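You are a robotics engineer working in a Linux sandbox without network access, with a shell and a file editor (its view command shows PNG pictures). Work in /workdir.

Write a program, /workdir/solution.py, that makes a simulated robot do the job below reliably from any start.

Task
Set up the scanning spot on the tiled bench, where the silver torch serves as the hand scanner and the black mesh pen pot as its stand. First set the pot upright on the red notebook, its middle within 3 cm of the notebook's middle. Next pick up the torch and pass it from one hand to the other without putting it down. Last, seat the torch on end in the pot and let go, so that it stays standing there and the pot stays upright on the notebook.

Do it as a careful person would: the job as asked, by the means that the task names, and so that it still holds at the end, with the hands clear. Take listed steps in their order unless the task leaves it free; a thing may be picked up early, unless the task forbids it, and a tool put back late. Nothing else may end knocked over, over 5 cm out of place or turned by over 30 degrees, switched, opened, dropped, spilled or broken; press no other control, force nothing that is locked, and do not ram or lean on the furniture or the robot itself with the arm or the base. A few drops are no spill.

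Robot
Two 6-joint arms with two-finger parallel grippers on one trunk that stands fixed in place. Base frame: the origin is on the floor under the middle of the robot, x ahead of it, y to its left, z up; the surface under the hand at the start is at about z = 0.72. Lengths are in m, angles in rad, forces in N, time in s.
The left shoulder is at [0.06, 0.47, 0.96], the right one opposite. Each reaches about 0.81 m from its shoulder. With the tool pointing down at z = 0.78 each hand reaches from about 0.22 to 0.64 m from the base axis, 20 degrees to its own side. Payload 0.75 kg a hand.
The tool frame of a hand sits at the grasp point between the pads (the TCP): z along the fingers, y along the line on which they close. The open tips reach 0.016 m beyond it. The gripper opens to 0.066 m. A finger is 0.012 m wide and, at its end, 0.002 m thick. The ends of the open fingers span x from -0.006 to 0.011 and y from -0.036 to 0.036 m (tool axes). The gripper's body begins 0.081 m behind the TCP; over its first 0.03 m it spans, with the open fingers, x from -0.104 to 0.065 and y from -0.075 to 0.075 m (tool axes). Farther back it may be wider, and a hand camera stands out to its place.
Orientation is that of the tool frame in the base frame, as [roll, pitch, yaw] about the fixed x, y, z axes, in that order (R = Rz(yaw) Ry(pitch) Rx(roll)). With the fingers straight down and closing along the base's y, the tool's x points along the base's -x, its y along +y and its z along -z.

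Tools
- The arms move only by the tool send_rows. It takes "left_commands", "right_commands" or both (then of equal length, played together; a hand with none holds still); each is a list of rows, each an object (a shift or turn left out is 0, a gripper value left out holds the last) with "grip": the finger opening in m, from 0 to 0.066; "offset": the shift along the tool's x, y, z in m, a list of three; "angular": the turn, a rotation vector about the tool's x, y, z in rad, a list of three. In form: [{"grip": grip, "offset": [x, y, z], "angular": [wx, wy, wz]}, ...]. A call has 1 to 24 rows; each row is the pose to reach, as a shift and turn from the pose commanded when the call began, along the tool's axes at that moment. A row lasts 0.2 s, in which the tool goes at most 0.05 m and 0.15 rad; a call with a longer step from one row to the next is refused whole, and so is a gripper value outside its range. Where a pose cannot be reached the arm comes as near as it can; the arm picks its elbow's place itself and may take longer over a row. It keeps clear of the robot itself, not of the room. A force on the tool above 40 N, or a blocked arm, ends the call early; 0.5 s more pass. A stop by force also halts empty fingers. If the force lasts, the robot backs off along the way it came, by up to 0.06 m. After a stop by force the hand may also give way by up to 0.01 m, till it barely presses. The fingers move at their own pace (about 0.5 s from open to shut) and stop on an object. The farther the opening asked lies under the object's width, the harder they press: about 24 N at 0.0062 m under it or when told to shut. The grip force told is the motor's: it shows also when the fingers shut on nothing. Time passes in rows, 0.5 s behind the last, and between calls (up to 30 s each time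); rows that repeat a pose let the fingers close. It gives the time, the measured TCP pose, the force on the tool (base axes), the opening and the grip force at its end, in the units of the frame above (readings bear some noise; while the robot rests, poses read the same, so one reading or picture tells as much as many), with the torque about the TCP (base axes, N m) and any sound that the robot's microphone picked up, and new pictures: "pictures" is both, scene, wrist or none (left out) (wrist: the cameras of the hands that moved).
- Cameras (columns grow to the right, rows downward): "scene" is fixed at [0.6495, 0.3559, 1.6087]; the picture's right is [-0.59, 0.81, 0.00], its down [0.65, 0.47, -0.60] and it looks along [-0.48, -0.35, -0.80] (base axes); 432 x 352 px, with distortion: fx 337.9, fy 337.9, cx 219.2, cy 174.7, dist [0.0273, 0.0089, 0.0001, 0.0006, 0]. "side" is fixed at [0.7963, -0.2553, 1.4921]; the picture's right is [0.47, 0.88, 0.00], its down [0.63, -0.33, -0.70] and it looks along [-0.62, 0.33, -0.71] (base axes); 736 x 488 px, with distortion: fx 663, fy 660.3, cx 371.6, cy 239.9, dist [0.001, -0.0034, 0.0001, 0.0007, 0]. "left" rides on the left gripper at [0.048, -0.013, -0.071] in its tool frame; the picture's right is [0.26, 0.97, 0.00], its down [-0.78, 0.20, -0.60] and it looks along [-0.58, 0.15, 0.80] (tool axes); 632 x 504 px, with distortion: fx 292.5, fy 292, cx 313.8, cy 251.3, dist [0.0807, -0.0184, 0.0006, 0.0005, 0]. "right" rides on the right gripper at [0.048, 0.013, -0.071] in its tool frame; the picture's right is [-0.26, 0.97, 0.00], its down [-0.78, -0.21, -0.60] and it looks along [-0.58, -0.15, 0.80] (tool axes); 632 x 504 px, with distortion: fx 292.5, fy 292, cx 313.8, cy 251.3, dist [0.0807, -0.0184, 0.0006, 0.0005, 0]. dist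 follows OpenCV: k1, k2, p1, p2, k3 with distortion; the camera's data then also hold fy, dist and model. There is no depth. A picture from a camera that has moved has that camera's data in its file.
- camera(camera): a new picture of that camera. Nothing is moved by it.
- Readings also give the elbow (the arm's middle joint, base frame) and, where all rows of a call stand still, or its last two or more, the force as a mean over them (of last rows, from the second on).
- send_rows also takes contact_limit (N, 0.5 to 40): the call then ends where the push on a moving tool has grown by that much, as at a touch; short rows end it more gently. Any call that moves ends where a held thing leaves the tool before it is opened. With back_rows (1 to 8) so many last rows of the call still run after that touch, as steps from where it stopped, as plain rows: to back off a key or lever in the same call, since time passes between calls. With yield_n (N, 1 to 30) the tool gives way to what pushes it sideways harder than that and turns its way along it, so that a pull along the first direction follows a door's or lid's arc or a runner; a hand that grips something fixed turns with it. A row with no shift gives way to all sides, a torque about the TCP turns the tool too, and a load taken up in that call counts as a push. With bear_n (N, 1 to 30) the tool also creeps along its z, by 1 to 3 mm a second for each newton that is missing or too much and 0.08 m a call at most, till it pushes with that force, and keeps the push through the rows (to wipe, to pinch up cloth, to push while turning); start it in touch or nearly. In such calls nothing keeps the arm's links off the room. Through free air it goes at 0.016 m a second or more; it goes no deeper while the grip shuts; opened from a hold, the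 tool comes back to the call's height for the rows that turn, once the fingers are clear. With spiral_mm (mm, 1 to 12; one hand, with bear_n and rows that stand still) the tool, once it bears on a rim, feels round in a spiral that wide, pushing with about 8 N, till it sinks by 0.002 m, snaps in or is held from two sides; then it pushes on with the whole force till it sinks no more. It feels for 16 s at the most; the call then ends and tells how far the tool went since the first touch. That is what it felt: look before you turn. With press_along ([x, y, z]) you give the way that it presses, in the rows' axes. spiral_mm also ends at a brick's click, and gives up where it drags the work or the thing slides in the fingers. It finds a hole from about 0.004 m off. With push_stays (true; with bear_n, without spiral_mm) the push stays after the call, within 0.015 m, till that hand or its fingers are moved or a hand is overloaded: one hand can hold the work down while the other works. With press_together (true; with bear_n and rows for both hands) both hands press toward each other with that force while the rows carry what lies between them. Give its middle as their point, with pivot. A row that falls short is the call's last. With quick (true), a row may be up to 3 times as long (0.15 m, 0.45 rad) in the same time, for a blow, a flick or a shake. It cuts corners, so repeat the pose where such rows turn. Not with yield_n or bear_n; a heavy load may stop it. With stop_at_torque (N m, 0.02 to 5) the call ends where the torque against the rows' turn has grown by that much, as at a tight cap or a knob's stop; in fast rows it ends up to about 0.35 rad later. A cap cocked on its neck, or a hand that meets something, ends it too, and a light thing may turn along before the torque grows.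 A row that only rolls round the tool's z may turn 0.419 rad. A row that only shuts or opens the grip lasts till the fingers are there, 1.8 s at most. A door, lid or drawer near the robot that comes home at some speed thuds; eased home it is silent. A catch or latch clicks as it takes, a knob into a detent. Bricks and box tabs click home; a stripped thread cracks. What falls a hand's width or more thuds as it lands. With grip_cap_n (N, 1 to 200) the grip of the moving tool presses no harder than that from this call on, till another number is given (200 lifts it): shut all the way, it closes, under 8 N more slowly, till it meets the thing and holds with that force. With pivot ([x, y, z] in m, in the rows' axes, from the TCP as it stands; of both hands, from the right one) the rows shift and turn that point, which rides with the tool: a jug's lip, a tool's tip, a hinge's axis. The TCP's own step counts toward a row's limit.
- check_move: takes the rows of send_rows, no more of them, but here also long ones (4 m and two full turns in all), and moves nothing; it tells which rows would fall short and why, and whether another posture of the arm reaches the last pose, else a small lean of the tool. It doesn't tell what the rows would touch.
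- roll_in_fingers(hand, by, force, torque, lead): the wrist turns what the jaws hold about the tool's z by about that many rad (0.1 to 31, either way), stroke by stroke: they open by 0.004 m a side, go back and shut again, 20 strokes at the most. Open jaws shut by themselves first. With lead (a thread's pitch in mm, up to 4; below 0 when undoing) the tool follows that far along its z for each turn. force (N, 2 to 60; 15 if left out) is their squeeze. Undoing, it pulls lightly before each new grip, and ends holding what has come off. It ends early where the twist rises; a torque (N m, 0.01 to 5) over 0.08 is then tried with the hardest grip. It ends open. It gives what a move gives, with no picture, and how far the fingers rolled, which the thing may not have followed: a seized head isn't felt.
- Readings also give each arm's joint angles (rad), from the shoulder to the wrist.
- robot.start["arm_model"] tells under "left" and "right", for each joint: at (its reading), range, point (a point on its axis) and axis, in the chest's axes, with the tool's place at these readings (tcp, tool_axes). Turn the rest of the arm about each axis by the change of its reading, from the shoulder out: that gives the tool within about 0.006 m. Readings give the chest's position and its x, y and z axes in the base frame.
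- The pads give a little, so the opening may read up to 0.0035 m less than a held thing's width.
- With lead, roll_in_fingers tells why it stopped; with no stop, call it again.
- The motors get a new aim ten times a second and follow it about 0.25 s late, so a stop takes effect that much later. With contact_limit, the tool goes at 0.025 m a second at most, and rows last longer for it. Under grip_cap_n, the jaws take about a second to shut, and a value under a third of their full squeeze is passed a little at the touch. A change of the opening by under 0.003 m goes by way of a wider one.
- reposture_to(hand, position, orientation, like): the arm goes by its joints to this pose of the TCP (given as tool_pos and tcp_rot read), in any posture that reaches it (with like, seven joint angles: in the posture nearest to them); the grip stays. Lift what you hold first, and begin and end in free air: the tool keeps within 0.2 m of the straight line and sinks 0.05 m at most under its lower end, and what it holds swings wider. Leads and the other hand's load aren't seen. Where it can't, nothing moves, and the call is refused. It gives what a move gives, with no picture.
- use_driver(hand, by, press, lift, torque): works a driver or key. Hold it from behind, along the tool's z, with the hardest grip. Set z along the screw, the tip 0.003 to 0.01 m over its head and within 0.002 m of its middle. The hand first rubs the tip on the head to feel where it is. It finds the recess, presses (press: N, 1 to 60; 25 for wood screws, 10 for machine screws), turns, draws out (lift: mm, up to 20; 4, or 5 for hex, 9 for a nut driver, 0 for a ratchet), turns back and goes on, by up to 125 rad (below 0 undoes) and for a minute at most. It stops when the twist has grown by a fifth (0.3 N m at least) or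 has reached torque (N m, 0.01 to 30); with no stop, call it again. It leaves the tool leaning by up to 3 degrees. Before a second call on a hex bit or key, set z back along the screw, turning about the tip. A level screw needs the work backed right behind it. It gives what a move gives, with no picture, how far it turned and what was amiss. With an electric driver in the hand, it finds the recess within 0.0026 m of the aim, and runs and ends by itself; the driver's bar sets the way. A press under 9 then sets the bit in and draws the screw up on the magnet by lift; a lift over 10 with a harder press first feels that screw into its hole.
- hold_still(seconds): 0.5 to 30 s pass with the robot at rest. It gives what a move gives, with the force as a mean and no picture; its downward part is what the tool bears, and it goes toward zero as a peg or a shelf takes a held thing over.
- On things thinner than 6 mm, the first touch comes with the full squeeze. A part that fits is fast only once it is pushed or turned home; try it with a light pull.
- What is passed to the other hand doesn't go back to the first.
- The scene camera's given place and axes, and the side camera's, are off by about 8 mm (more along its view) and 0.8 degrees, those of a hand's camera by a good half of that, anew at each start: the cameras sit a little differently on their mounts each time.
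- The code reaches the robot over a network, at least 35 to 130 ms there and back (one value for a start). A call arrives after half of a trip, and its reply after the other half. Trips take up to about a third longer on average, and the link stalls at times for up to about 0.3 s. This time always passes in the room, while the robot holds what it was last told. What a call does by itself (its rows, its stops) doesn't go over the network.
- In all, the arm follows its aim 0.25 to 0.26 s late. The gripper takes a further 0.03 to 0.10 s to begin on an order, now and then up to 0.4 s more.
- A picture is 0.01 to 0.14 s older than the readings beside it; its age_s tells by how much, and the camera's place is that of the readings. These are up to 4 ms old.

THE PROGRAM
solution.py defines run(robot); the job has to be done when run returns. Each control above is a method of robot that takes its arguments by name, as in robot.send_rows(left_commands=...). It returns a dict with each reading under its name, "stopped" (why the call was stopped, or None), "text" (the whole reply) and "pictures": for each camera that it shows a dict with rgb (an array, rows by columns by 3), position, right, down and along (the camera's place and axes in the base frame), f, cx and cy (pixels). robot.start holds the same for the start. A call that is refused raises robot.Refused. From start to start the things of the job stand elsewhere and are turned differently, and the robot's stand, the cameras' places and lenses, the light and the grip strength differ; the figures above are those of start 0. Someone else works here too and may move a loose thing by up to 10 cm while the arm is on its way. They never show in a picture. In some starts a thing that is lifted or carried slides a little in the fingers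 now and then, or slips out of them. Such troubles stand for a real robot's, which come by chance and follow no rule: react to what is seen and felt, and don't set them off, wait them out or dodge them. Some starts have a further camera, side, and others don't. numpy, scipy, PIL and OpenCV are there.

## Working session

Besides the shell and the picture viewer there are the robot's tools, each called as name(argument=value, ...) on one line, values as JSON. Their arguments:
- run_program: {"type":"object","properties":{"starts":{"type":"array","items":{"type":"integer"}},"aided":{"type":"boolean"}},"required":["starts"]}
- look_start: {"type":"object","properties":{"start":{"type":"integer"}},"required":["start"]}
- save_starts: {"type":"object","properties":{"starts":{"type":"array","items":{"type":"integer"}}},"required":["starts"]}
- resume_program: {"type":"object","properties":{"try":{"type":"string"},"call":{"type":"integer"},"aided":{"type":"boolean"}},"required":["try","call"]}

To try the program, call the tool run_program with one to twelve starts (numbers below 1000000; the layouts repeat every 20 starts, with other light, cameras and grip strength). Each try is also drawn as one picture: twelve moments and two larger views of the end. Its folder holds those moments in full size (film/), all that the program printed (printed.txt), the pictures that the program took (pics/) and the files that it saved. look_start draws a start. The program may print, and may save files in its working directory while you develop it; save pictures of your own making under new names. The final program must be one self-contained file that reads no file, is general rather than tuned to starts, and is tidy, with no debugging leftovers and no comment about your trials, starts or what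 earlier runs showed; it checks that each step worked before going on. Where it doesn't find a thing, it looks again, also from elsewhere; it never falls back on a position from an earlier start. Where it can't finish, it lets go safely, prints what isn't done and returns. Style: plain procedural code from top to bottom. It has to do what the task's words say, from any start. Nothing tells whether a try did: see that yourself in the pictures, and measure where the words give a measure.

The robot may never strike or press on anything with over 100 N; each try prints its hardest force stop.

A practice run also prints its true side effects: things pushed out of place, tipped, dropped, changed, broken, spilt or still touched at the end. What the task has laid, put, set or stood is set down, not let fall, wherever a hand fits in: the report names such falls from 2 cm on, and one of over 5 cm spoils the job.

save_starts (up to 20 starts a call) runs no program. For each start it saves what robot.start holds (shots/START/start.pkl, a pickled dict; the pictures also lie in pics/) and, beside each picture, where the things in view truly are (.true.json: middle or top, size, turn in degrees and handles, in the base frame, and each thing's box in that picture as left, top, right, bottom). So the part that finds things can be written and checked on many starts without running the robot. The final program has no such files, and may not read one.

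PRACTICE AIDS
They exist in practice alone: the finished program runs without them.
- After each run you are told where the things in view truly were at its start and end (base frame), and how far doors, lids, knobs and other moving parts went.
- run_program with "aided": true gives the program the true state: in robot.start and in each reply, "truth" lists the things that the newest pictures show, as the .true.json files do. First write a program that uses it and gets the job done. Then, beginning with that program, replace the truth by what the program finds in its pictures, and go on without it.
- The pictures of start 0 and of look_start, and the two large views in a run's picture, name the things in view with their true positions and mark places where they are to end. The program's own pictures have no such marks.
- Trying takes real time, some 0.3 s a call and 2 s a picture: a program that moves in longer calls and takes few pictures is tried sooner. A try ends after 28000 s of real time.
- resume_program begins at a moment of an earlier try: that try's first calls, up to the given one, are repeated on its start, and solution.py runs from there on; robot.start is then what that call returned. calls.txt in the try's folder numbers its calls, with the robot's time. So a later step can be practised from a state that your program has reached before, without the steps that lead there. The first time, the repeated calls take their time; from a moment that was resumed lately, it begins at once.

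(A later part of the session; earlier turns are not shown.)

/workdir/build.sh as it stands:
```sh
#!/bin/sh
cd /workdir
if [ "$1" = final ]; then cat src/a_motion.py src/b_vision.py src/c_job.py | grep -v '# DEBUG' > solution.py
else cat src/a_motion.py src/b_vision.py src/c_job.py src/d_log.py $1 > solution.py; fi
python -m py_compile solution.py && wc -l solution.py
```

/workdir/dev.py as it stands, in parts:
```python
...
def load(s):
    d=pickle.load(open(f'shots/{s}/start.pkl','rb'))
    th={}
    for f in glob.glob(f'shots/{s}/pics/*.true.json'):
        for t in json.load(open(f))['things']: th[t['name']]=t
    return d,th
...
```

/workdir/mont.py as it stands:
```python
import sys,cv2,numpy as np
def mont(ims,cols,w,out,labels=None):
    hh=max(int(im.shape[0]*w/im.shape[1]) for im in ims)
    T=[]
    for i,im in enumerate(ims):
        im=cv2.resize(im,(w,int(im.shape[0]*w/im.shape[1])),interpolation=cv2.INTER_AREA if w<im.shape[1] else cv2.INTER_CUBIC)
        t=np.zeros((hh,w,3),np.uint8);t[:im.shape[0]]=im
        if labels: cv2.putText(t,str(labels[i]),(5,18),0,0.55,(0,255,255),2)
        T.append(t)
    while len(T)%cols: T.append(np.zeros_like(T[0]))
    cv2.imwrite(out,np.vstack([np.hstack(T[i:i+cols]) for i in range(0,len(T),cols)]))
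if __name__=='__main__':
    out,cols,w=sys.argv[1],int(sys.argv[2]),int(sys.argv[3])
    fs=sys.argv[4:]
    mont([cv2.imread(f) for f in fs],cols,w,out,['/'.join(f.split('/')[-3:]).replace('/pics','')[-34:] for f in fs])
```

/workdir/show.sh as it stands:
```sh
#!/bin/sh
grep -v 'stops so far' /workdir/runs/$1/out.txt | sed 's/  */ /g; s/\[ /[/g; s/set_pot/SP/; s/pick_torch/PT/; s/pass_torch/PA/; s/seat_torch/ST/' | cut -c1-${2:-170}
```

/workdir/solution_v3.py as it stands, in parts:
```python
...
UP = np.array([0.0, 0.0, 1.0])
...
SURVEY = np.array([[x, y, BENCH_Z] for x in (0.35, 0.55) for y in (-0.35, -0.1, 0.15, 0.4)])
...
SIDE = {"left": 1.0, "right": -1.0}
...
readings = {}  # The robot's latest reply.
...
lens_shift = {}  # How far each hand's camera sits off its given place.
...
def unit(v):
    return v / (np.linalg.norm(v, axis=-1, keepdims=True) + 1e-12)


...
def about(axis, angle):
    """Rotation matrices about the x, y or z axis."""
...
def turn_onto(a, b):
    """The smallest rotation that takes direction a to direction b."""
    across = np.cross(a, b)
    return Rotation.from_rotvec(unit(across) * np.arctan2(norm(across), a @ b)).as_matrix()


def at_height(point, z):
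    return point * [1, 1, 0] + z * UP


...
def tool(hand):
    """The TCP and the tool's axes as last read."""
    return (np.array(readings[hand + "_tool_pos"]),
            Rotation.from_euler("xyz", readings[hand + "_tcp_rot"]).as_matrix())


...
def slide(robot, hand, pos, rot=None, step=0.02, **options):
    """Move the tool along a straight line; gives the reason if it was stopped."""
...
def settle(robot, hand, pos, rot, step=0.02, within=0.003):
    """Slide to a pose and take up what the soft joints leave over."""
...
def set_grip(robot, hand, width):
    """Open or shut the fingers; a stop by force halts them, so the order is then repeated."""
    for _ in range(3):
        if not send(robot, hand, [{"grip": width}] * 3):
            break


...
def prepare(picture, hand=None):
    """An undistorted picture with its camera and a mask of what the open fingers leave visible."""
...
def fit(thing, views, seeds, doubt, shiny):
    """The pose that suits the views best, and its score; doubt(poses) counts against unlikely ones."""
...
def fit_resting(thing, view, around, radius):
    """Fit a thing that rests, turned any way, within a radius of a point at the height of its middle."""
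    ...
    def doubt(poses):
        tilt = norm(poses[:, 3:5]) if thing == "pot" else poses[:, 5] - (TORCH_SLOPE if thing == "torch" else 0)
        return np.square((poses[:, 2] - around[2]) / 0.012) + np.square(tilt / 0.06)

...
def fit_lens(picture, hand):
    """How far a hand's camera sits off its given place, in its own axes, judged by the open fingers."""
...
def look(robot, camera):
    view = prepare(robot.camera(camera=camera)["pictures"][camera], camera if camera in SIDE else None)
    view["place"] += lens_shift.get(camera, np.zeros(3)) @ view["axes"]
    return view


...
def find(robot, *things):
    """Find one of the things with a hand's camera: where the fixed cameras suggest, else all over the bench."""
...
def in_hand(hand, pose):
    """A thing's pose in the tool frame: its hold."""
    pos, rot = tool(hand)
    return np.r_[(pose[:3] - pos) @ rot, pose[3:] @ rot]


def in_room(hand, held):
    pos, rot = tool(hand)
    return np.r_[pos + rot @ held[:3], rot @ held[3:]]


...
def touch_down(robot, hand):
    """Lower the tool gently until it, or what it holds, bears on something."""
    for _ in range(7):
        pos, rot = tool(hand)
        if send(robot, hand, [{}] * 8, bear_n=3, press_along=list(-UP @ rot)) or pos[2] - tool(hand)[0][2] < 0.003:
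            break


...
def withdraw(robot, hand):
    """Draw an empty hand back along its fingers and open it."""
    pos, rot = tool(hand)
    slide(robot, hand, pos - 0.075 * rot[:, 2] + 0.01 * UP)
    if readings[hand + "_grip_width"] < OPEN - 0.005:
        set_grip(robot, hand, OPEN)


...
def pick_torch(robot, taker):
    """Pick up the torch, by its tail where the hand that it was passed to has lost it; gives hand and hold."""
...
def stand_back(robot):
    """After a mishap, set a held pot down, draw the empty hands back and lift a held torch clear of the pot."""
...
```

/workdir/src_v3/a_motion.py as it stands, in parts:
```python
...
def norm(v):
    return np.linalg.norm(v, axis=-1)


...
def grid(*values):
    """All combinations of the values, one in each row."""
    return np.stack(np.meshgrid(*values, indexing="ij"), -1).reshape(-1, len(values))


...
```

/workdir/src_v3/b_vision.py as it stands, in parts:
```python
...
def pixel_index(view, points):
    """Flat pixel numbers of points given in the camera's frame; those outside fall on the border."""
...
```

resume_program(try="033_start139", call=52, aided=true)

```text
start 139: the program ran to its end; ended at 81 s after 2 calls; force stops 0; side effects: torch is still touched; picture: runs/040_start139/film.png
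truly, at the start (base frame, m): pen pot middle [0.322, -0.168, 0.769], turned 48.0 degrees; notebook middle [0.4, -0.031, 0.726], turned 56.0 degrees; torch middle [0.523, 0.136, 0.742], turned -44.0 degrees; low wooden cupboard middle [0.202, -1.208, 0.95], turned -135.0 degrees; striped cushion middle [0.547, -0.344, 0.75]
truly, at the end (base frame, m): pen pot middle [0.4, -0.019, 0.782], turned 52.0 degrees; notebook middle [0.4, -0.031, 0.726], turned 55.0 degrees; torch middle [0.519, -0.038, 0.906], turned -126.0 degrees; low wooden cupboard middle [0.202, -1.208, 0.95], turned -135.0 degrees; marker pen middle [0.598, 0.202, 0.729], turned -45.0 degrees; striped cushion middle [0.547, -0.344, 0.75]
truly, parts that move: first lid wing of the open box turns from 90 (shut) to 0 (open) degrees: 6 at the start, 6 to 6 on the way, 6 at the end; first side wall of the open box turns from 90 (shut) to 0 (open) degrees: 90 at the start, 90 to 90 on the way, 90 at the end; first back ear of the open box turns from 90 (shut) to 0 (open) degrees: 90 at the start, 90 to 90 on the way, 90 at the end; lid of the open box turns from 90 (shut) to -10 (open) degrees: -8 at the start, -8 to -8 on the way, -8 at the end; tuck flap of the open box turns from 90 (shut) to 0 (open) degrees: 4 at the start, 4 to 4 on the way, 4 at the end; rim fold of the open box turns from 90 (shut) to 0 (open) degrees: 90 at the start, 90 to 90 on the way, 90 at the end; locking flap of the open box turns from 90 (shut) to 0 (open) degrees: 90 at the start, 90 to 90 on the way, 90 at the end; front wall of the open box turns from 90 (shut) to 0 (open) degrees: 90 at the start, 90 to 90 on the way, 90 at the end
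left tool [ 0.524 -0.038  0.899] z [ 0.58 -0.54 -0.61] y [ 0.42 -0.44  0.79] w 0.0261 f 33.3
[0.519, -0.038, 0.906] tilt 54 in hand [-0.004  0.003 -0.007]
```

```bash
cd /workdir && cp solution_v3.py solution.py; F=""; for r in $(ls runs | tail -7); do F="$F $(ls runs/$r/pics/*_left.png runs/$r/pics/*_right.png | sort | tail -1)"; done; python3 mont.py /tmp/g.png 4 474 $F; echo $F
```

```text
runs/034_start123/pics/064_left.png runs/035_start123/pics/101_left.png runs/036_start123/pics/143_right.png runs/037_start138/pics/075_left.png runs/038_start138/pics/077_left.png runs/039_start138/pics/201_left.png runs/040_start139/pics/066_left.pngls: cannot access 'runs/034_start123/pics/*_right.png': No such file or directory
ls: cannot access 'runs/035_start123/pics/*_right.png': No such file or directory
ls: cannot access 'runs/036_start123/pics/*_left.png': No such file or directory
ls: cannot access 'runs/037_start138/pics/*_right.png': No such file or directory
ls: cannot access 'runs/038_start138/pics/*_right.png': No such file or directory
ls: cannot access 'runs/039_start138/pics/*_right.png': No such file or directory
ls: cannot access 'runs/040_start139/pics/*_right.png': No such file or directory
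```

View /tmp/g.png

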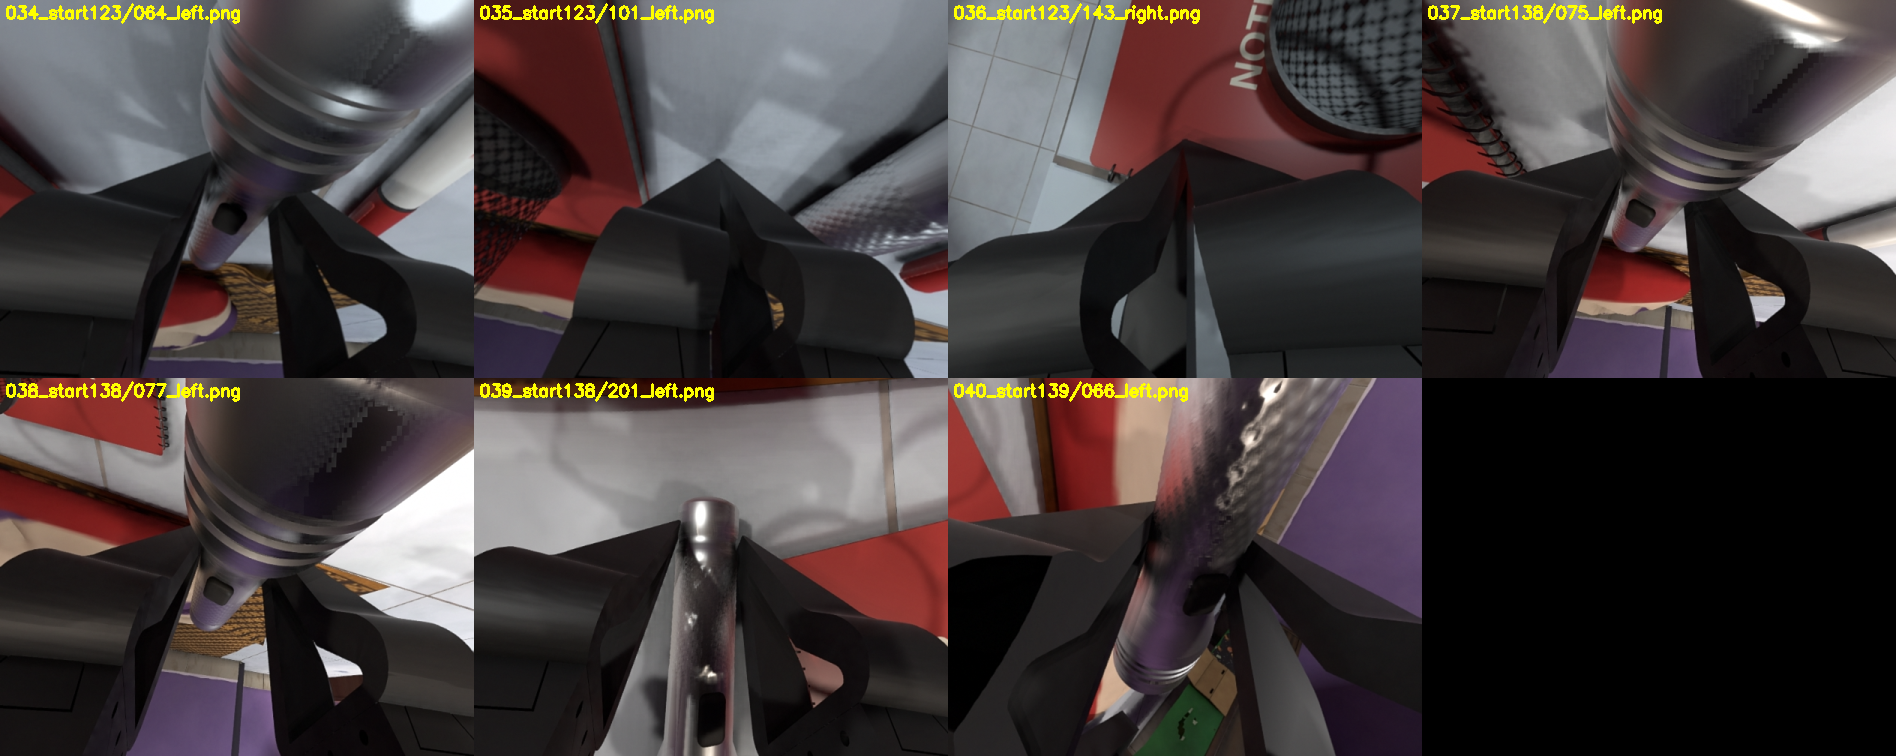

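```bash
cd /workdir
python3 - <<'EOF'
import json,glob
f=sorted(glob.glob('/workdir/shots/*/pics/*side.true.json'))[0]
d=json.load(open(f)); d=d if isinstance(d,list) else d.get('things',d)
print([t for t in d if t['name'] in('notebook','torch')])
EOF
cat > x_near.py <<'EOF'


def _lay_by_book(robot, hand, held):
    b = TR['notebook']
    c, a = np.array(b['centre']), np.radians(b['turn'] if 'turn' in b else b['yaw'])
    t = in_room(hand, held)
    sides = [(about('z', a + k * np.pi / 2)[:, 0], b['size'][k % 2] / 2) for k in range(4)]
    n, half = max(sides, key=lambda s: s[0] @ (TORCH0 - c))
    along = np.cross(UP, n)
    along *= np.sign(along @ t[3:])
    rot = turn_onto(unit(at_height(t[3:], 0)), along) @ tool(hand)[1]
    target = at_height(c + n * (half + 0.026), 0.765)
    settle(robot, hand, target + 0.03 * n - rot @ held[:3], rot, within=0.005)
    for d in (0.012, 0):
        look(robot, hand)
        slide(robot, hand, tool(hand)[0] + at_height(target + d * n - TR['torch']['centre'], 0), rot, 0.005)
        if d:
            touch_down(robot, hand)
    set_grip(robot, hand, 0.036)
    withdraw(robot, hand)
    look(robot, hand)
    return (np.array(TR['torch']['centre']) - TR['notebook']['centre']) @ n - half


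def _run(robot):
    global TORCH0
    readings.update(robot.start)
    lens_shift.update({hand: fit_lens(robot.start["pictures"][hand], hand) for hand in SIDE})
    TORCH0 = np.array(TR['torch']['centre'])
    gap = 9
    for k in range(3):
        try:
            hand, held = pick_torch(robot, None)
        except RuntimeError as e:
            print(f'Gap {gap:.3f}: {e}')
            stand_back(robot)
            gap = -9
            continue
        look(robot, hand)
        print(f'Gap {gap:.3f}: hold', in_hand(hand, np.r_[TR['torch']['centre'], UP])[:3].round(3), 'tilt', TR['torch']['tilt'], 'w', readings[hand + '_grip_width'])
        if k < 2:
            gap = _lay_by_book(robot, hand, held)
EOF
./build.sh x_near.py
```

```text
[{'name': 'notebook', 'centre': [0.362, 0.087, 0.726], 'size': [0.155, 0.21, 0.013], 'yaw': 0.0, 'tilt': 0, 'foot_top_z': [0.72, 0.733], 'box': [353, 287, 539, 427]}, {'name': 'torch', 'centre': [0.405, 0.297, 0.742], 'size': [0.167, 0.044, 0.044], 'yaw': 45.0, 'tilt': 0, 'foot_top_z': [0.72, 0.764], 'handles': [[0.389, 0.28, 0.738]], 'box': [524, 291, 648, 336]}]
1141 solution.py
```

run_program(starts=[138,123,132,139], aided=true)

```text
start 138: the program ran to its end; ended at 80 s after 56 calls; force stops 0; side effects: torch is still touched; picture: runs/041_start138/film.png
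truly, at the start (base frame, m): pen pot middle [0.234, -0.31, 0.769], turned 126.0 degrees; notebook middle [0.417, -0.016, 0.726], turned -126.0 degrees; torch middle [0.545, 0.074, 0.742], turned 139.0 degrees; low wooden cupboard middle [0.272, -1.208, 0.95], turned -135.0 degrees
truly, at the end (base frame, m): pen pot middle [0.234, -0.31, 0.769], turned 126.0 degrees; notebook middle [0.421, -0.02, 0.726], turned -127.0 degrees; torch middle [0.47, 0.079, 0.893], turned 140.0 degrees; low wooden cupboard middle [0.272, -1.208, 0.95], turned -135.0 degrees; marker pen middle [0.633, 0.166, 0.729], turned -45.0 degrees; striped cushion middle [0.618, -0.344, 0.75]
truly, parts that move: first lid wing of the open box turns from 90 (shut) to 0 (open) degrees: 6 at the start, 6 to 6 on the way, 6 at the end; first side wall of the open box turns from 90 (shut) to 0 (open) degrees: 90 at the start, 90 to 90 on the way, 90 at the end; first front ear of the open box turns from 90 (shut) to 0 (open) degrees: 90 at the start, 90 to 90 on the way, 90 at the end; first back ear of the open box turns from 90 (shut) to 0 (open) degrees: 90 at the start, 90 to 90 on the way, 90 at the end; back wall of the open box turns from 90 (shut) to 0 (open) degrees: 90 at the start, 90 to 90 on the way, 90 at the end; lid of the open box turns from 90 (shut) to -10 (open) degrees: -8 at the start, -8 to -8 on the way, -8 at the end; tuck flap of the open box turns from 90 (shut) to 0 (open) degrees: 4 at the start, 4 to 4 on the way, 4 at the end
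Gap 9.000: the torch is not where it was
Gap -9.000: hold [-0.012 -0.007  0.011] tilt 36 w 0.0282
Gap 0.028: hold [-0.011 -0.     0.013] tilt 37 w 0.0291

start 123: the program ran to its end; ended at 99 s after 66 calls; force stops 0; side effects: none; picture: runs/041_start123/film.png
truly, at the start (base frame, m): pen pot middle [0.323, -0.211, 0.769], turned 63.0 degrees; notebook middle [0.447, 0.014, 0.726], turned 46.0 degrees; torch middle [0.562, 0.148, 0.742], turned 123.0 degrees; low wooden cupboard middle [0.202, -1.208, 0.95], turned -135.0 degrees; striped cushion middle [0.547, -0.344, 0.75]
truly, at the end (base frame, m): pen pot middle [0.323, -0.211, 0.769], turned 63.0 degrees; notebook middle [0.447, 0.014, 0.726], turned 46.0 degrees; torch middle [0.521, 0.093, 0.742], turned 130.0 degrees; low wooden cupboard middle [0.202, -1.208, 0.95], turned -135.0 degrees; striped cushion middle [0.566, -0.338, 0.75]; marker pen middle [0.606, 0.21, 0.729], turned -45.0 degrees
truly, parts that move: first lid wing of the open box turns from 90 (shut) to 0 (open) degrees: 6 at the start, 6 to 6 on the way, 6 at the end; first side wall of the open box turns from 90 (shut) to 0 (open) degrees: 90 at the start, 90 to 90 on the way, 90 at the end; tuck flap of the open box turns from 90 (shut) to 0 (open) degrees: 4 at the start, 4 to 4 on the way, 4 at the end; first back ear of the open box turns from 90 (shut) to 0 (open) degrees: 90 at the start, 90 to 90 on the way, 90 at the end; lid of the open box turns from 90 (shut) to -10 (open) degrees: -8 at the start, -8 to -8 on the way, -8 at the end; first front ear of the open box turns from 90 (shut) to 0 (open) degrees: 90 at the start, 90 to 90 on the way, 90 at the end; rim fold of the open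 box turns from 90 (shut) to 0 (open) degrees: 90 at the start, 90 to 90 on the way, 90 at the end; front wall of the open box turns from 90 (shut) to 0 (open) degrees: 90 at the start, 90 to 90 on the way, 90 at the end
Gap 9.000: hold [-0.003 -0.002  0.002] tilt 2 w 0.0267
Gap 0.031: the right hand has missed the torch
Gap -9.000: the torch is not where it was

start 132: the program ran to its end; ended at 90 s after 58 calls; force stops 0; side effects: torch is still touched; picture: runs/041_start132/film.png
truly, at the start (base frame, m): pen pot middle [0.316, -0.152, 0.769], turned 89.0 degrees; notebook middle [0.415, 0.11, 0.726], turned 83.0 degrees; torch middle [0.434, 0.291, 0.742], turned 17.0 degrees; low wooden cupboard middle [1.097, -0.912, 0.95], turned -90.0 degrees; marker pen middle [0.38, 0.379, 0.729], turned 0.0 degrees
truly, at the end (base frame, m): pen pot middle [0.316, -0.152, 0.769], turned 89.0 degrees; notebook middle [0.416, 0.119, 0.726], turned 84.0 degrees; torch middle [0.428, 0.214, 0.909], turned -5.0 degrees; low wooden cupboard middle [1.097, -0.912, 0.95], turned -90.0 degrees; marker pen middle [0.38, 0.379, 0.729], turned 0.0 degrees; first lid wing of the open box middle [0.423, 0.593, 0.819], turned to 6.0 degrees (shut 90.0, open 0.0); striped cushion middle [0.73, -0.057, 0.75]; first side wall of the open box middle [0.365, 0.608, 0.748], turned to 90.0 degrees (shut 90.0, open 0.0)
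truly, parts that move: first lid wing of the open box turns from 90 (shut) to 0 (open) degrees: 6 at the start, 6 to 6 on the way, 6 at the end; first side wall of the open box turns from 90 (shut) to 0 (open) degrees: 90 at the start, 90 to 90 on the way, 90 at the end; tuck flap of the open box turns from 90 (shut) to 0 (open) degrees: 4 at the start, 4 to 4 on the way, 4 at the end; first back ear of the open box turns from 90 (shut) to 0 (open) degrees: 90 at the start, 90 to 90 on the way, 90 at the end; lid of the open box turns from 90 (shut) to -10 (open) degrees: -8 at the start, -8 to -8 on the way, -8 at the end; rim fold of the open box turns from 90 (shut) to 0 (open) degrees: 90 at the start, 90 to 90 on the way, 90 at the end; locking flap of the open box turns from 90 (shut) to 0 (open) degrees: 90 at the start, 90 to 90 on the way, 90 at the end; back wall of the open box turns from 90 (shut) to 0 (open) degrees: 90 at the start, 90 to 90 on the way, 90 at the end
Gap 9.000: the torch is not where it was
Gap -9.000: hold [-0.007 -0.001 -0.005] tilt 2 w 0.026
Gap 0.028: hold [-0.005  0.     0.006] tilt 2 w 0.0291

start 139: the program ran to its end; ended at 84 s after 55 calls; force stops 0; side effects: none; picture: runs/041_start139/film.png
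truly, at the start (base frame, m): pen pot middle [0.322, -0.168, 0.769], turned 48.0 degrees; notebook middle [0.4, -0.031, 0.726], turned 56.0 degrees; torch middle [0.523, 0.136, 0.742], turned -44.0 degrees; low wooden cupboard middle [0.202, -1.208, 0.95], turned -135.0 degrees; striped cushion middle [0.547, -0.344, 0.75]
truly, at the end (base frame, m): pen pot middle [0.322, -0.168, 0.769], turned 48.0 degrees; notebook middle [0.4, -0.031, 0.726], turned 56.0 degrees; torch middle [0.46, 0.058, 0.742], turned -34.0 degrees; low wooden cupboard middle [0.202, -1.208, 0.95], turned -135.0 degrees; marker pen middle [0.598, 0.202, 0.729], turned -45.0 degrees; first lid wing of the open box middle [0.789, 0.333, 0.819], turned to 6.0 degrees (shut 90.0, open 0.0); first side wall of the open box middle [0.759, 0.384, 0.748], turned to 90.0 degrees (shut 90.0, open 0.0); rim fold of the open box middle [0.774, 0.471, 0.775], turned to 90.0 degrees (shut 90.0, open 0.0); tuck flap of the open box middle [0.858, 0.387, 0.884], turned to 4.0 degrees (shut 90.0, open 0.0); lid of the open box middle [0.852, 0.392, 0.823], turned to -8.0 degrees (shut 90.0, open -10.0); locking flap of the open box middle [0.775, 0.469, 0.748], turned to 90.0 degrees (shut 90.0, open 0.0); front wall of the open box middle [0.772, 0.473, 0.748], turned to 90.0 degrees (shut 90.0, open 0.0); back wall of the open box middle [0.847, 0.397, 0.748], turned to 90.0 degrees (shut 90.0, open 0.0); open cardboard box middle [0.81, 0.435, 0.721], turned 135.0 degrees; striped cushion middle [0.547, -0.344, 0.75]; second side wall of the open box middle [0.861, 0.486, 0.748], turned to 90.0 degrees (shut 90.0, open 0.0)
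truly, parts that move: first lid wing of the open box turns from 90 (shut) to 0 (open) degrees: 6 at the start, 6 to 6 on the way, 6 at the end; first side wall of the open box turns from 90 (shut) to 0 (open) degrees: 90 at the start, 90 to 90 on the way, 90 at the end; first front ear of the open box turns from 90 (shut) to 0 (open) degrees: 90 at the start, 90 to 90 on the way, 90 at the end; lid of the open box turns from 90 (shut) to -10 (open) degrees: -8 at the start, -8 to -8 on the way, -8 at the end; rim fold of the open box turns from 90 (shut) to 0 (open) degrees: 90 at the start, 90 to 90 on the way, 90 at the end; tuck flap of the open box turns from 90 (shut) to 0 (open) degrees: 4 at the start, 4 to 4 on the way, 4 at the end; locking flap of the open box turns from 90 (shut) to 0 (open) degrees: 90 at the start, 90 to 90 on the way, 90 at the end; front wall of the open box turns from 90 (shut) to 0 (open) degrees: 90 at the start, 90 to 90 on the way, 90 at the end
Gap 9.000: hold [ 0.002 -0.002 -0.005] tilt 3 w 0.0265
Gap 0.030: the torch is too far off for this grasp
Gap -9.000: the torch is too far off for this grasp
```

```bash
cd /workdir && cp solution_v3.py solution.py; f(){ ./show.sh $1 160 | sed 's/ p\[[^]]*\]t[0-9]*//' | grep -v 'FIT #[0-9]* side' ; }; echo 123; f 041_start123 | tail -42; echo 139; f 041_start139 | tail -24 | grep -E 'FIT|PLAN|Gap|settle'; echo 138; f 041_start138 | grep -E 'FIT|PLAN plan|Gap|PT>touch|grip'
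```

```text
123
 43.1 withdraw rows l [501 110 801] g65.7 F[16 -11 -7] t[521 93 742]t0 
 49.0 PT>find>park>travel repo l [407 341 1094] g65.7 F[14 -6 5] t[521 93 742]t0 
 50.8 PT>find>look_at>travel repo r [638 -373 969] g65.9 F[-23 -3 -4] t[521 93 742]t0 
 FIT #11 right PT>find>look_at torch 0.22 [835 -134 738] [-0.31 -0.95 0.08] err [314 -227 -4]
 53.0 PT>find>look_at>travel repo r [484 -121 969] g65.9 F[20 16 2] t[521 93 742]t0 
 FIT #12 right PT>find>look_at torch 0.39 [531 -69 737] [0.73 0.68 0.03] err [10 -162 -5]
 PLAN plan_clasp [113.178, 'left', [0.009, 3.142, 0.0, 0.436]]
 PLAN plan_clasp [1.693, 'right', [0.009, 3.142, -0.611, -0.087]]
 55.7 PT>line_up>travel repo r [509 -95 903] g65.9 F[4 4 6] t[521 93 742]t0 
 57.5 PT>line_up>travel repo r [506 -98 841] g65.9 F[4 2 6] t[521 93 742]t0 
 58.6 PT>line_up>settle rows r [506 -101 809] g65.9 F[4 2 5] t[521 93 742]t0 
 FIT #13 right PT>line_up torch 0.49 [560 -49 734] [0.74 0.66 0.08] err [39 -142 -8]
 FIT #13 right PT>line_up torch 0.48 [543 -65 732] [0.74 0.66 0.1 ] err [22 -158 -10]
 61.1 PT>line_up>settle rows r [541 -77 783] g65.9 F[-16 -12 4] t[521 93 742]t0 
 62.1 PT>line_up>settle rows r [542 -71 787] g65.9 F[-16 -12 5] t[521 93 742]t0 
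 FIT #14 right PT>line_up torch 0.41 [550 -56 737] [0.74 0.66 0.08] err [29 -149 -5]
 FIT #14 right PT>line_up torch 0.42 [549 -57 737] [0.75 0.66 0.09] err [28 -150 -5]
 64.2 PT>line_up>settle rows r [529 -80 771] g65.9 F[18 13 -8] t[521 93 742]t0 
 65.2 PT>line_up>settle rows r [530 -79 790] g65.9 F[16 12 -7] t[521 93 742]t0 
 FIT #15 right PT>line_up torch 0.43 [548 -59 738] [0.74 0.66 0.08] err [27 -152 -4]
 FIT #15 right PT>line_up torch 0.45 [546 -60 730] [0.74 0.67 0.07] err [25 -153 -12]
 67.9 PT>settle rows r [538 -72 782] g65.9 F[-13 -11 6] t[521 93 742]t0 
 68.9 PT>settle rows r [540 -68 770] g65.8 F[-14 -10 11] t[521 93 742]t0 
 69.8 PT>settle rows r [540 -69 769] g65.6 F[-3 -3 9] t[521 93 742]t0 
 71.4 PT rows r [564 -52 762] g65.8 F[-18 -16 23] t[521 93 742]t0 
 73.6 PT>touch_down rows r [560 -55 763] g65.9 F[6 2 9] t[521 93 742]t0 
 74.5 PT rows r [558 -56 765] g65.9 F[17 12 0] t[521 93 742]t0 
 76.1 PT>grip rows r [553 -58 760] g0.0 F[2 2 1] t[521 93 742]t0 
 77.7 PT>grip rows r [551 -57 758] g65.8 F[2 2 0] t[521 93 742]t0 
Gap 0.031: the right hand has missed the torch
 79.4 withdraw rows r [521 -89 814] g65.9 F[15 12 -8] t[521 93 742]t0 
 89.4 PT>find>look_at>travel repo r [202 -350 995] g65.9 F[8 7 3] t[521 93 742]t0 
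 FIT #18 right PT>find>look_at torch 0.36 [416 -200 737] [0.76 0.65 0.04] err [-105 -293 -5]
 PLAN plan_clasp [335.223, 'left', [0.015, 3.142, 0.262, 0.436]]
 PLAN plan_clasp [0.5, 'right', [0.009, 0.0, 0.0, 0.0]]
 92.8 PT>line_up>travel repo r [417 -197 854] g65.9 F[-13 -8 2] t[521 93 742]t0 
 93.9 PT>line_up>settle rows r [427 -191 828] g65.9 F[4 3 6] t[521 93 742]t0 
 94.9 PT>line_up>settle rows r [423 -195 823] g65.9 F[5 4 4] t[521 93 742]t0 
 FIT #19 right PT>line_up torch 0.33 [492 -123 750] [-0.74 -0.67 -0.03] err [-29 -216 8]
 FIT #19 right PT>line_up torch 0.18 [440 -177 737] [0.75 0.66 0. ] err [-81 -270 -5]
Gap -9.000: the torch is not where it was
 98.6 withdraw rows r [419 -198 890] g65.9 F[-1 0 -8] t[521 93 742]t0 
139
 FIT #12 left PT>find>look_at torch 0.39 [601 181 729] [0.66 -0.75 0.07] err [141 123 -13]
 PLAN plan_clasp [1.254, 'left', [0.009, 3.142, -0.524, -0.087]]
 PLAN plan_clasp [2860.873, 'right', [0.015, 3.142, 0.175, -0.436]]
 62.1 PT>line_up>settle rows l [574 202 813] g65.9 F[1 0 5] t[460 58 742]t0 
 FIT #13 left PT>line_up torch 0.38 [605 191 719] [0.7 -0.71 0.04] err [145 133 -23]
 FIT #13 left PT>line_up torch 0.38 [605 191 719] [0.7 -0.71 0.04] err [145 133 -23]
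 64.5 PT>line_up>settle rows l [581 206 772] g65.9 F[-13 6 6] t[460 58 742]t0 
 65.5 PT>line_up>settle rows l [585 204 775] g65.9 F[-16 6 6] t[460 58 742]t0 
 FIT #14 left PT>line_up torch 0.39 [635 163 718] [0.71 -0.7 0.04] err [175 105 -24]
 FIT #14 left PT>line_up torch 0.37 [611 187 716] [0.71 -0.7 0.03] err [151 129 -26]
Gap 0.030: the torch is too far off for this grasp
 FIT #17 left PT>find>look_at torch 0.41 [603 183 726] [0.67 -0.74 0.05] err [143 125 -16]
 PLAN plan_clasp [1.283, 'left', [0.009, 3.142, -0.524, -0.087]]
 PLAN plan_clasp [3030.112, 'right', [0.015, 3.142, 0.175, -0.436]]
 80.6 PT>line_up>settle rows l [577 203 813] g65.9 F[4 -3 5] t[460 58 742]t0 
 FIT #18 left PT>line_up torch 0.35 [640 156 720] [0.7 -0.71 0.06] err [180 98 -22]
 FIT #18 left PT>line_up torch 0.35 [605 191 719] [0.7 -0.71 0.04] err [145 133 -23]
Gap -9.000: the torch is too far off for this grasp
138
 FIT #2 left PT>find>look_at torch 0.44 [538 58 736] [-0.79 0.62 0.05] err [-7 -16 -6]
 PLAN plan_clasp [1.412, 'left', [0.015, 3.142, 0.436, 0.0]]
 PLAN plan_clasp [97.142, 'right', [0.015, 3.142, 0.087, 0.436]]
 FIT #3 left PT>line_up torch 0.60 [584 121 733] [-0.66 0.75 0.06] err [0 7 -8]
 FIT #3 left PT>line_up torch 0.44 [591 107 735] [-0.76 0.62 0.19] err [7 -7 -6]
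Gap 9.000: the torch is not where it was
 FIT #6 left PT>find>look_at torch 0.62 [578 98 741] [-0.61 0.79 0.08] err [-6 -16 0]
 PLAN plan_clasp [1.898, 'left', [0.015, 3.142, 0.524, 0.087]]
 PLAN plan_clasp [482.119, 'right', [-0.011, 3.142, -0.262, 0.436]]
 FIT #7 left PT>line_up torch 0.59 [592 120 740] [-0.65 0.76 0.05] err [8 6 -1]
 FIT #7 left PT>line_up torch 0.59 [592 120 740] [-0.65 0.76 0.05] err [8 6 -1]
 FIT #8 left PT>line_up torch 0.46 [592 122 742] [-0.65 0.76 0.04] err [8 8 1]
 FIT #8 left PT>line_up torch 0.48 [592 122 742] [-0.64 0.76 0.04] err [8 8 1]
 34.2 PT>touch_down rows l [585 135 746] g66.2 F[-10 8 8] t[584 114 741]t36 
 36.4 PT>touch_down rows l [585 135 746] g66.2 F[-13 10 8] t[584 114 741]t36 
 38.9 PT>grip rows l [582 136 746] g28.2 F[1 -1 0] t[584 115 741]t36 
Gap -9.000: hold [-0.012 -0.007 0.011] tilt 36 w 0.0282
 FIT #15 left PT>find>look_at torch 0.41 [466 59 733] [-0.79 0.61 0.03] err [-10 -12 -8]
 PLAN plan_clasp [0.143, 'left', [0.009, 3.142, 0.175, 0.0]]
 PLAN plan_clasp [16.109, 'right', [0.009, 3.142, 0.0, 0.436]]
 FIT #16 left PT>line_up torch 0.42 [475 70 735] [-0.8 0.59 0.08] err [-1 -1 -6]
 FIT #16 left PT>line_up torch 0.42 [475 70 735] [-0.8 0.59 0.08] err [-1 -1 -6]
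 FIT #17 left PT>line_up torch 0.37 [475 72 737] [-0.8 0.59 0.09] err [-1 1 -4]
 FIT #17 left PT>line_up torch 0.37 [475 72 737] [-0.8 0.59 0.09] err [-1 1 -4]
 75.3 PT>touch_down rows l [468 78 753] g66.0 F[-8 7 8] t[476 71 741]t36 
 77.7 PT>grip rows l [466 80 753] g29.1 F[8 -9 3] t[474 69 741]t36 
Gap 0.028: hold [-0.011 -0. 0.013] tilt 37 w 0.0291
```

```bash
cd /workdir && cat > /tmp/sc.py <<'EOF'
import glob,re,numpy as np
rows=[]
for f in sorted(glob.glob('runs/0[1-4]*_start*/out.txt')):
    if int(f[5:8])<17: continue
    fixed=[];prev=None
    for l in open(f):
        m=re.search(r'FIT #\d+ (\w+) (pick_torch>find\S*) torch ([-\d.]+) \[([^\]]*)\] \[[^\]]*\] err \[([^\]]*)\]',l)
        if not m: continue
        e=np.linalg.norm(np.array(m[5].split(),float))
        if m[1] in('side','scene'):
            if prev!='f': fixed=[]
            fixed.append((float(m[3]),e<60)); prev='f'
        else:
            rows.append((f[5:-8],list(fixed),float(m[3]),e<60,prev=='f')); prev='h'
t=np.array([r[2] for r in rows if r[3]]); print('hand true',len(t),np.percentile(t,[0,2,5,10,25,50,75,100]))
t=np.array([r[2] for r in rows if not r[3]]); print('hand false',len(t),np.percentile(t,[0,25,50,75,90,95,100]))
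b=[max(r[1]) for r in rows if r[4]]
print('best fixed true',np.percentile([s for s,ok in b if ok],[0,2,5,10,25,50,100]),sum(ok for s,ok in b))
print('best fixed false',sorted(s for s,ok in b if not ok))
for r in rows:
    if r[0].startswith('041'): print(r[0],[(s,int(o)) for s,o in r[1]],r[2],int(r[3]))
EOF
python3 /tmp/sc.py; python3 - <<'EOF'
import pickle,cv2,sys
sys.path.insert(0,'/workdir')
from mont import mont
ims=[];lab=[]
for r,ks in(('041_start123',(9,10,12,18)),('041_start139',(10,11,12,13))):
    L=pickle.load(open(f'/workdir/runs/{r}/log.pkl','rb'))
    for k in ks:
        ims.append(cv2.imdecode(L[k]['pic']['png'],1)[...,::-1]);lab.append(f"{r[-3:]} #{k} {L[k]['cam']}")
mont(ims,4,400,'/tmp/fp.png',lab)
EOF
```

```text
hand true 47 [0.36   0.3692 0.396  0.41   0.46   0.53   0.6    0.66  ]
hand false 6 [0.22  0.33  0.375 0.39  0.4   0.405 0.41 ]
best fixed true [0.44   0.4494 0.467  0.49   0.57   0.63   0.73  ] 48
best fixed false [0.48, 0.53, 0.54]
041_start123 [(0.46, 1), (0.68, 1)] 0.63 1
041_start123 [(0.48, 0), (0.47, 0)] 0.22 0
041_start123 [(0.48, 0), (0.47, 0)] 0.39 0
041_start123 [(0.53, 0), (0.4, 1)] 0.36 0
041_start132 [(0.53, 1), (0.67, 1)] 0.47 1
041_start132 [(0.48, 1), (0.54, 1)] 0.54 1
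041_start132 [(0.37, 1), (0.49, 1)] 0.5 1
041_start138 [(0.56, 1), (0.64, 1)] 0.44 1
041_start138 [(0.64, 1), (0.48, 1)] 0.62 1
041_start138 [(0.46, 1), (0.45, 1)] 0.41 1
041_start139 [(0.53, 0), (0.68, 1)] 0.55 1
041_start139 [(0.54, 0), (0.51, 1)] 0.32 0
041_start139 [(0.54, 0), (0.51, 1)] 0.39 0
041_start139 [(0.51, 0), (0.57, 1)] 0.41 0
```

View /tmp/fp.png

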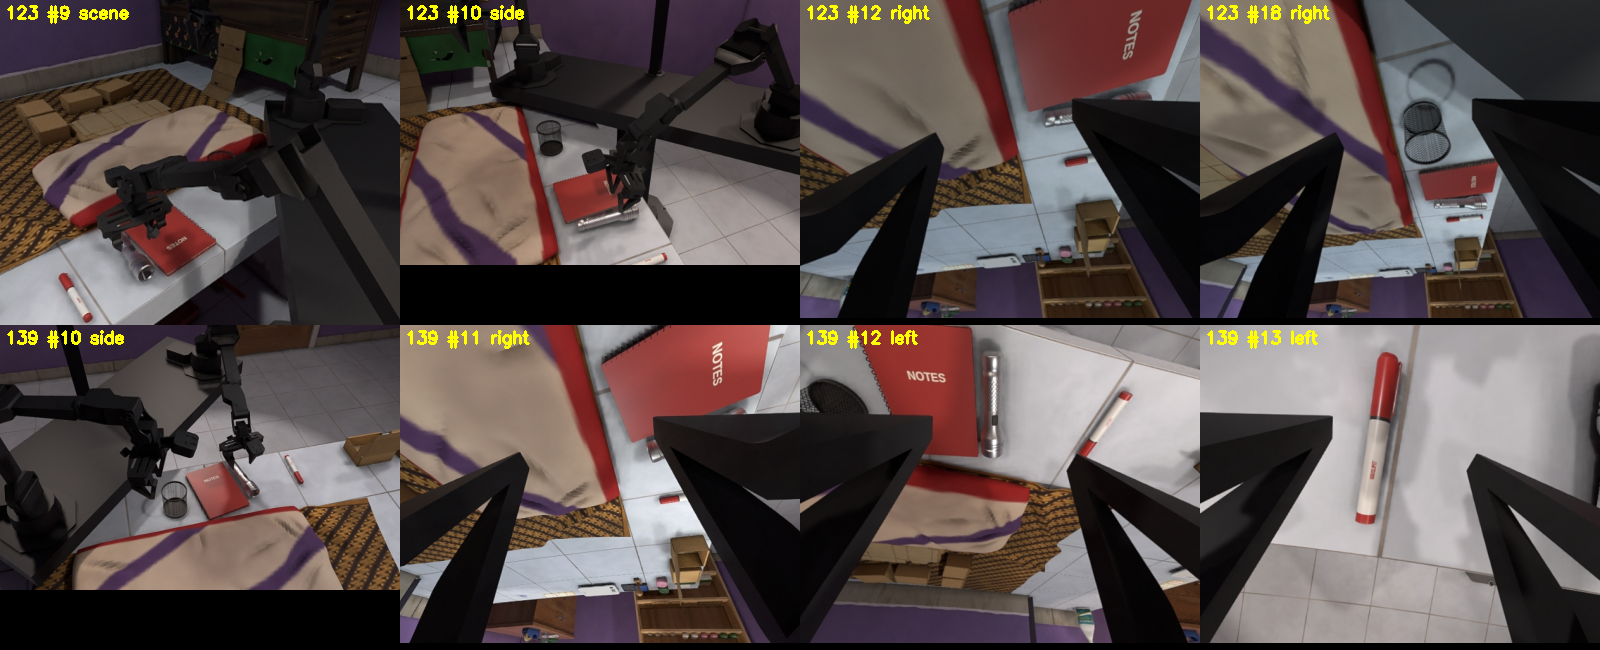

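```bash
cd /workdir
nproc; cat > t30.py <<'EOF'
import os; os.environ['OMP_NUM_THREADS']=os.environ['OPENBLAS_NUM_THREADS']='1'
import glob,pickle,sys,cv2,numpy as np
cv2.setNumThreads(1)
import solution_v3 as S
def build():
    D=[]
    for f in sorted(glob.glob('runs/0*_start*/log.pkl')):
        if int(f[5:8])<12: continue
        L=pickle.load(open(f,'rb'))
        for k,e in enumerate(L):
            T={t['name']:t for t in e['readings'].get('truth') or []}
            t=T.get('torch')
            if not t or not .735<t['centre'][2]<.76: continue
            tag=e['tag']
            hand=e['cam'] in S.SIDE
            if hand and e['fits'] and ('find' in tag or 'pot_offset' in tag) or (not hand and tag.startswith('pick_torch>find')) or (hand and tag.startswith('pick_torch>line_up') and e['fits']):
                kind='fixed' if not hand else 'line' if 'line_up' in tag else 'find' if tag.startswith('pick_torch') else 'other'
                D.append(dict(name=f"{f[5:-8]}#{k}",kind=kind,cam=e['cam'],pic=e['pic'],place=e['fits'][0][3] if hand else None,torch=t))
    pickle.dump(D,open('/tmp/ds.pkl','wb'));return D
def view_of(d,S=S):
    p=dict(d['pic']);p['rgb']=cv2.imdecode(p['png'],1)
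    v=S.prepare(p,d['cam'] if d['cam'] in S.SIDE else None)
    if d['place'] is not None: v['place']=np.array(d['place'])
    return v
def aim(d,v):
    if d['kind']=='fixed': return S.at_height(S.SURVEY.mean(0),S.TORCH_Z),0.6
    if d['kind']=='line': return S.at_height(np.array(d['torch']['centre']),S.TORCH_Z),0.12
    ray=np.array([-0.03*S.SIDE[d['cam']],-0.42,1])@v['axes']
    return v['place']+ray*(S.TORCH_Z-v['place'][2])/ray[2],0.22
def truth(d):
    a=np.radians(d['torch']['yaw']);return np.r_[d['torch']['centre'][:2],d['torch']['centre'][2]-.003,np.cos(a),np.sin(a),.05]
def one(d,S=S):
    v=view_of(d,S);t=truth(d);c,r=aim(d,v);fit=S.fit;out={}
    for key in('true','false'):
        if key=='true' and d['kind']=='other': continue
        def f(thing,views,seeds,doubt,shiny):
            bad=(lambda p:(S.norm((p-t)[:,:2])>.06)|(p[:,3:]@t[3:]<.9)) if key=='true' else (lambda p:S.norm((p-t)[:,:2])<.075)
            return fit(thing,views,seeds[~bad(seeds)],lambda p:doubt(p)+100*bad(p),shiny)
        S.fit=f
        try: out[key]=S.fit_resting('torch',v,*((S.at_height(t[:3],S.TORCH_Z),.06) if key=='true' else (c,r)))
        except Exception as e: pass
        S.fit=fit
    return out
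if __name__=='__main__':
    from multiprocessing import Pool
    from collections import Counter
    D=build();print(Counter(d['kind'] for d in D))
    rng=np.random.default_rng(0)
    D=[d for d in D if d['name'][:3]=='041' or rng.random()<{'find':1,'other':.2,'line':.3,'fixed':.3}[d['kind']]]
    pickle.dump(D,open('/tmp/ds.pkl','wb'));print(len(D))
    R=Pool(os.cpu_count()).map(one,D,1);pickle.dump(R,open('/tmp/r0.pkl','wb'))
    for kind in('find','other','line','fixed'):
        for key in('true','false'):
            s=[r[key][1] for d,r in zip(D,R) if d['kind']==kind and key in r]
            if s: print(kind,key,len(s),np.percentile(s,[0,2,5,10,50,90,95,98,100]).round(2))
    for d,r in zip(D,R):
        if d['name'] in('041_start139#12','041_start123#10'): print(d['name'],{k:round(v[1],2) for k,v in r.items()})
EOF
time timeout 570 python3 t30.py
```

```text
2
Counter({'other': 640, 'line': 143, 'fixed': 140, 'find': 75})
317
find true 75 [0.13 0.25 0.35 0.4  0.53 0.62 0.64 0.65 0.66]
find false 75 [0.21 0.21 0.22 0.22 0.28 0.33 0.38 0.39 0.4 ]
other false 128 [0.1  0.17 0.21 0.23 0.3  0.44 0.45 0.48 0.5 ]
line true 60 [0.13 0.24 0.27 0.33 0.47 0.58 0.59 0.62 0.64]
line false 60 [0.15 0.16 0.18 0.19 0.23 0.33 0.35 0.37 0.38]
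fixed true 54 [0.16 0.29 0.36 0.38 0.58 0.68 0.68 0.69 0.7 ]
fixed false 54 [0.21 0.25 0.26 0.28 0.36 0.48 0.53 0.53 0.54]
041_start123#10 {'true': np.float64(0.36), 'false': np.float64(0.47)}
041_start139#12 {'true': np.float64(0.35), 'false': np.float64(0.39)}
real	3m37.387s
user	6m57.523s
sys	0m8.705s
```

```bash
cd /workdir && cat > t31.py <<'EOF'
from t30 import *
D=pickle.load(open('/tmp/ds.pkl','rb'));R=pickle.load(open('/tmp/r0.pkl','rb'))
P=[]
for d,r in zip(D,R):
    v=view_of(d)
    for key,(p,s) in r.items():
        ac=S.unit(np.cross(p[3:],p[:3]-v['place']))
        g=S.grid(np.arange(-.1,.1,.001),np.arange(-.03,.03,.001))
        i=S.pixel_index(v,(p[:3]+g[:,:1]*p[3:]+g[:,1:]*ac-v['place'])@v['axes'].T)
        P.append((d['kind'],key,s,np.uint8(v['rgb'].reshape(-1,3)[i].reshape(200,60,3)),d['name']))
def row(Q):
    o=[]
    for q in Q:
        im=q[3][...,::-1].copy();cv2.putText(im,f'{q[2]:.2f}',(2,12),0,.45,(0,255,255),1);o.append(im)
    return np.hstack(o)
sel=lambda kinds,key,sg:sorted([q for q in P if q[0] in kinds and q[1]==key],key=lambda q:sg*q[2])[:24]
cv2.imwrite('/tmp/pp.png',np.vstack([row(sel(('find',),'true',1)),row(sel(('find','other'),'false',-1)),row(sel(('fixed',),'true',1)[:12]+sel(('fixed',),'false',-1)[:12])]))
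EOF
python3 t31.py
```

```text
(no output)
```

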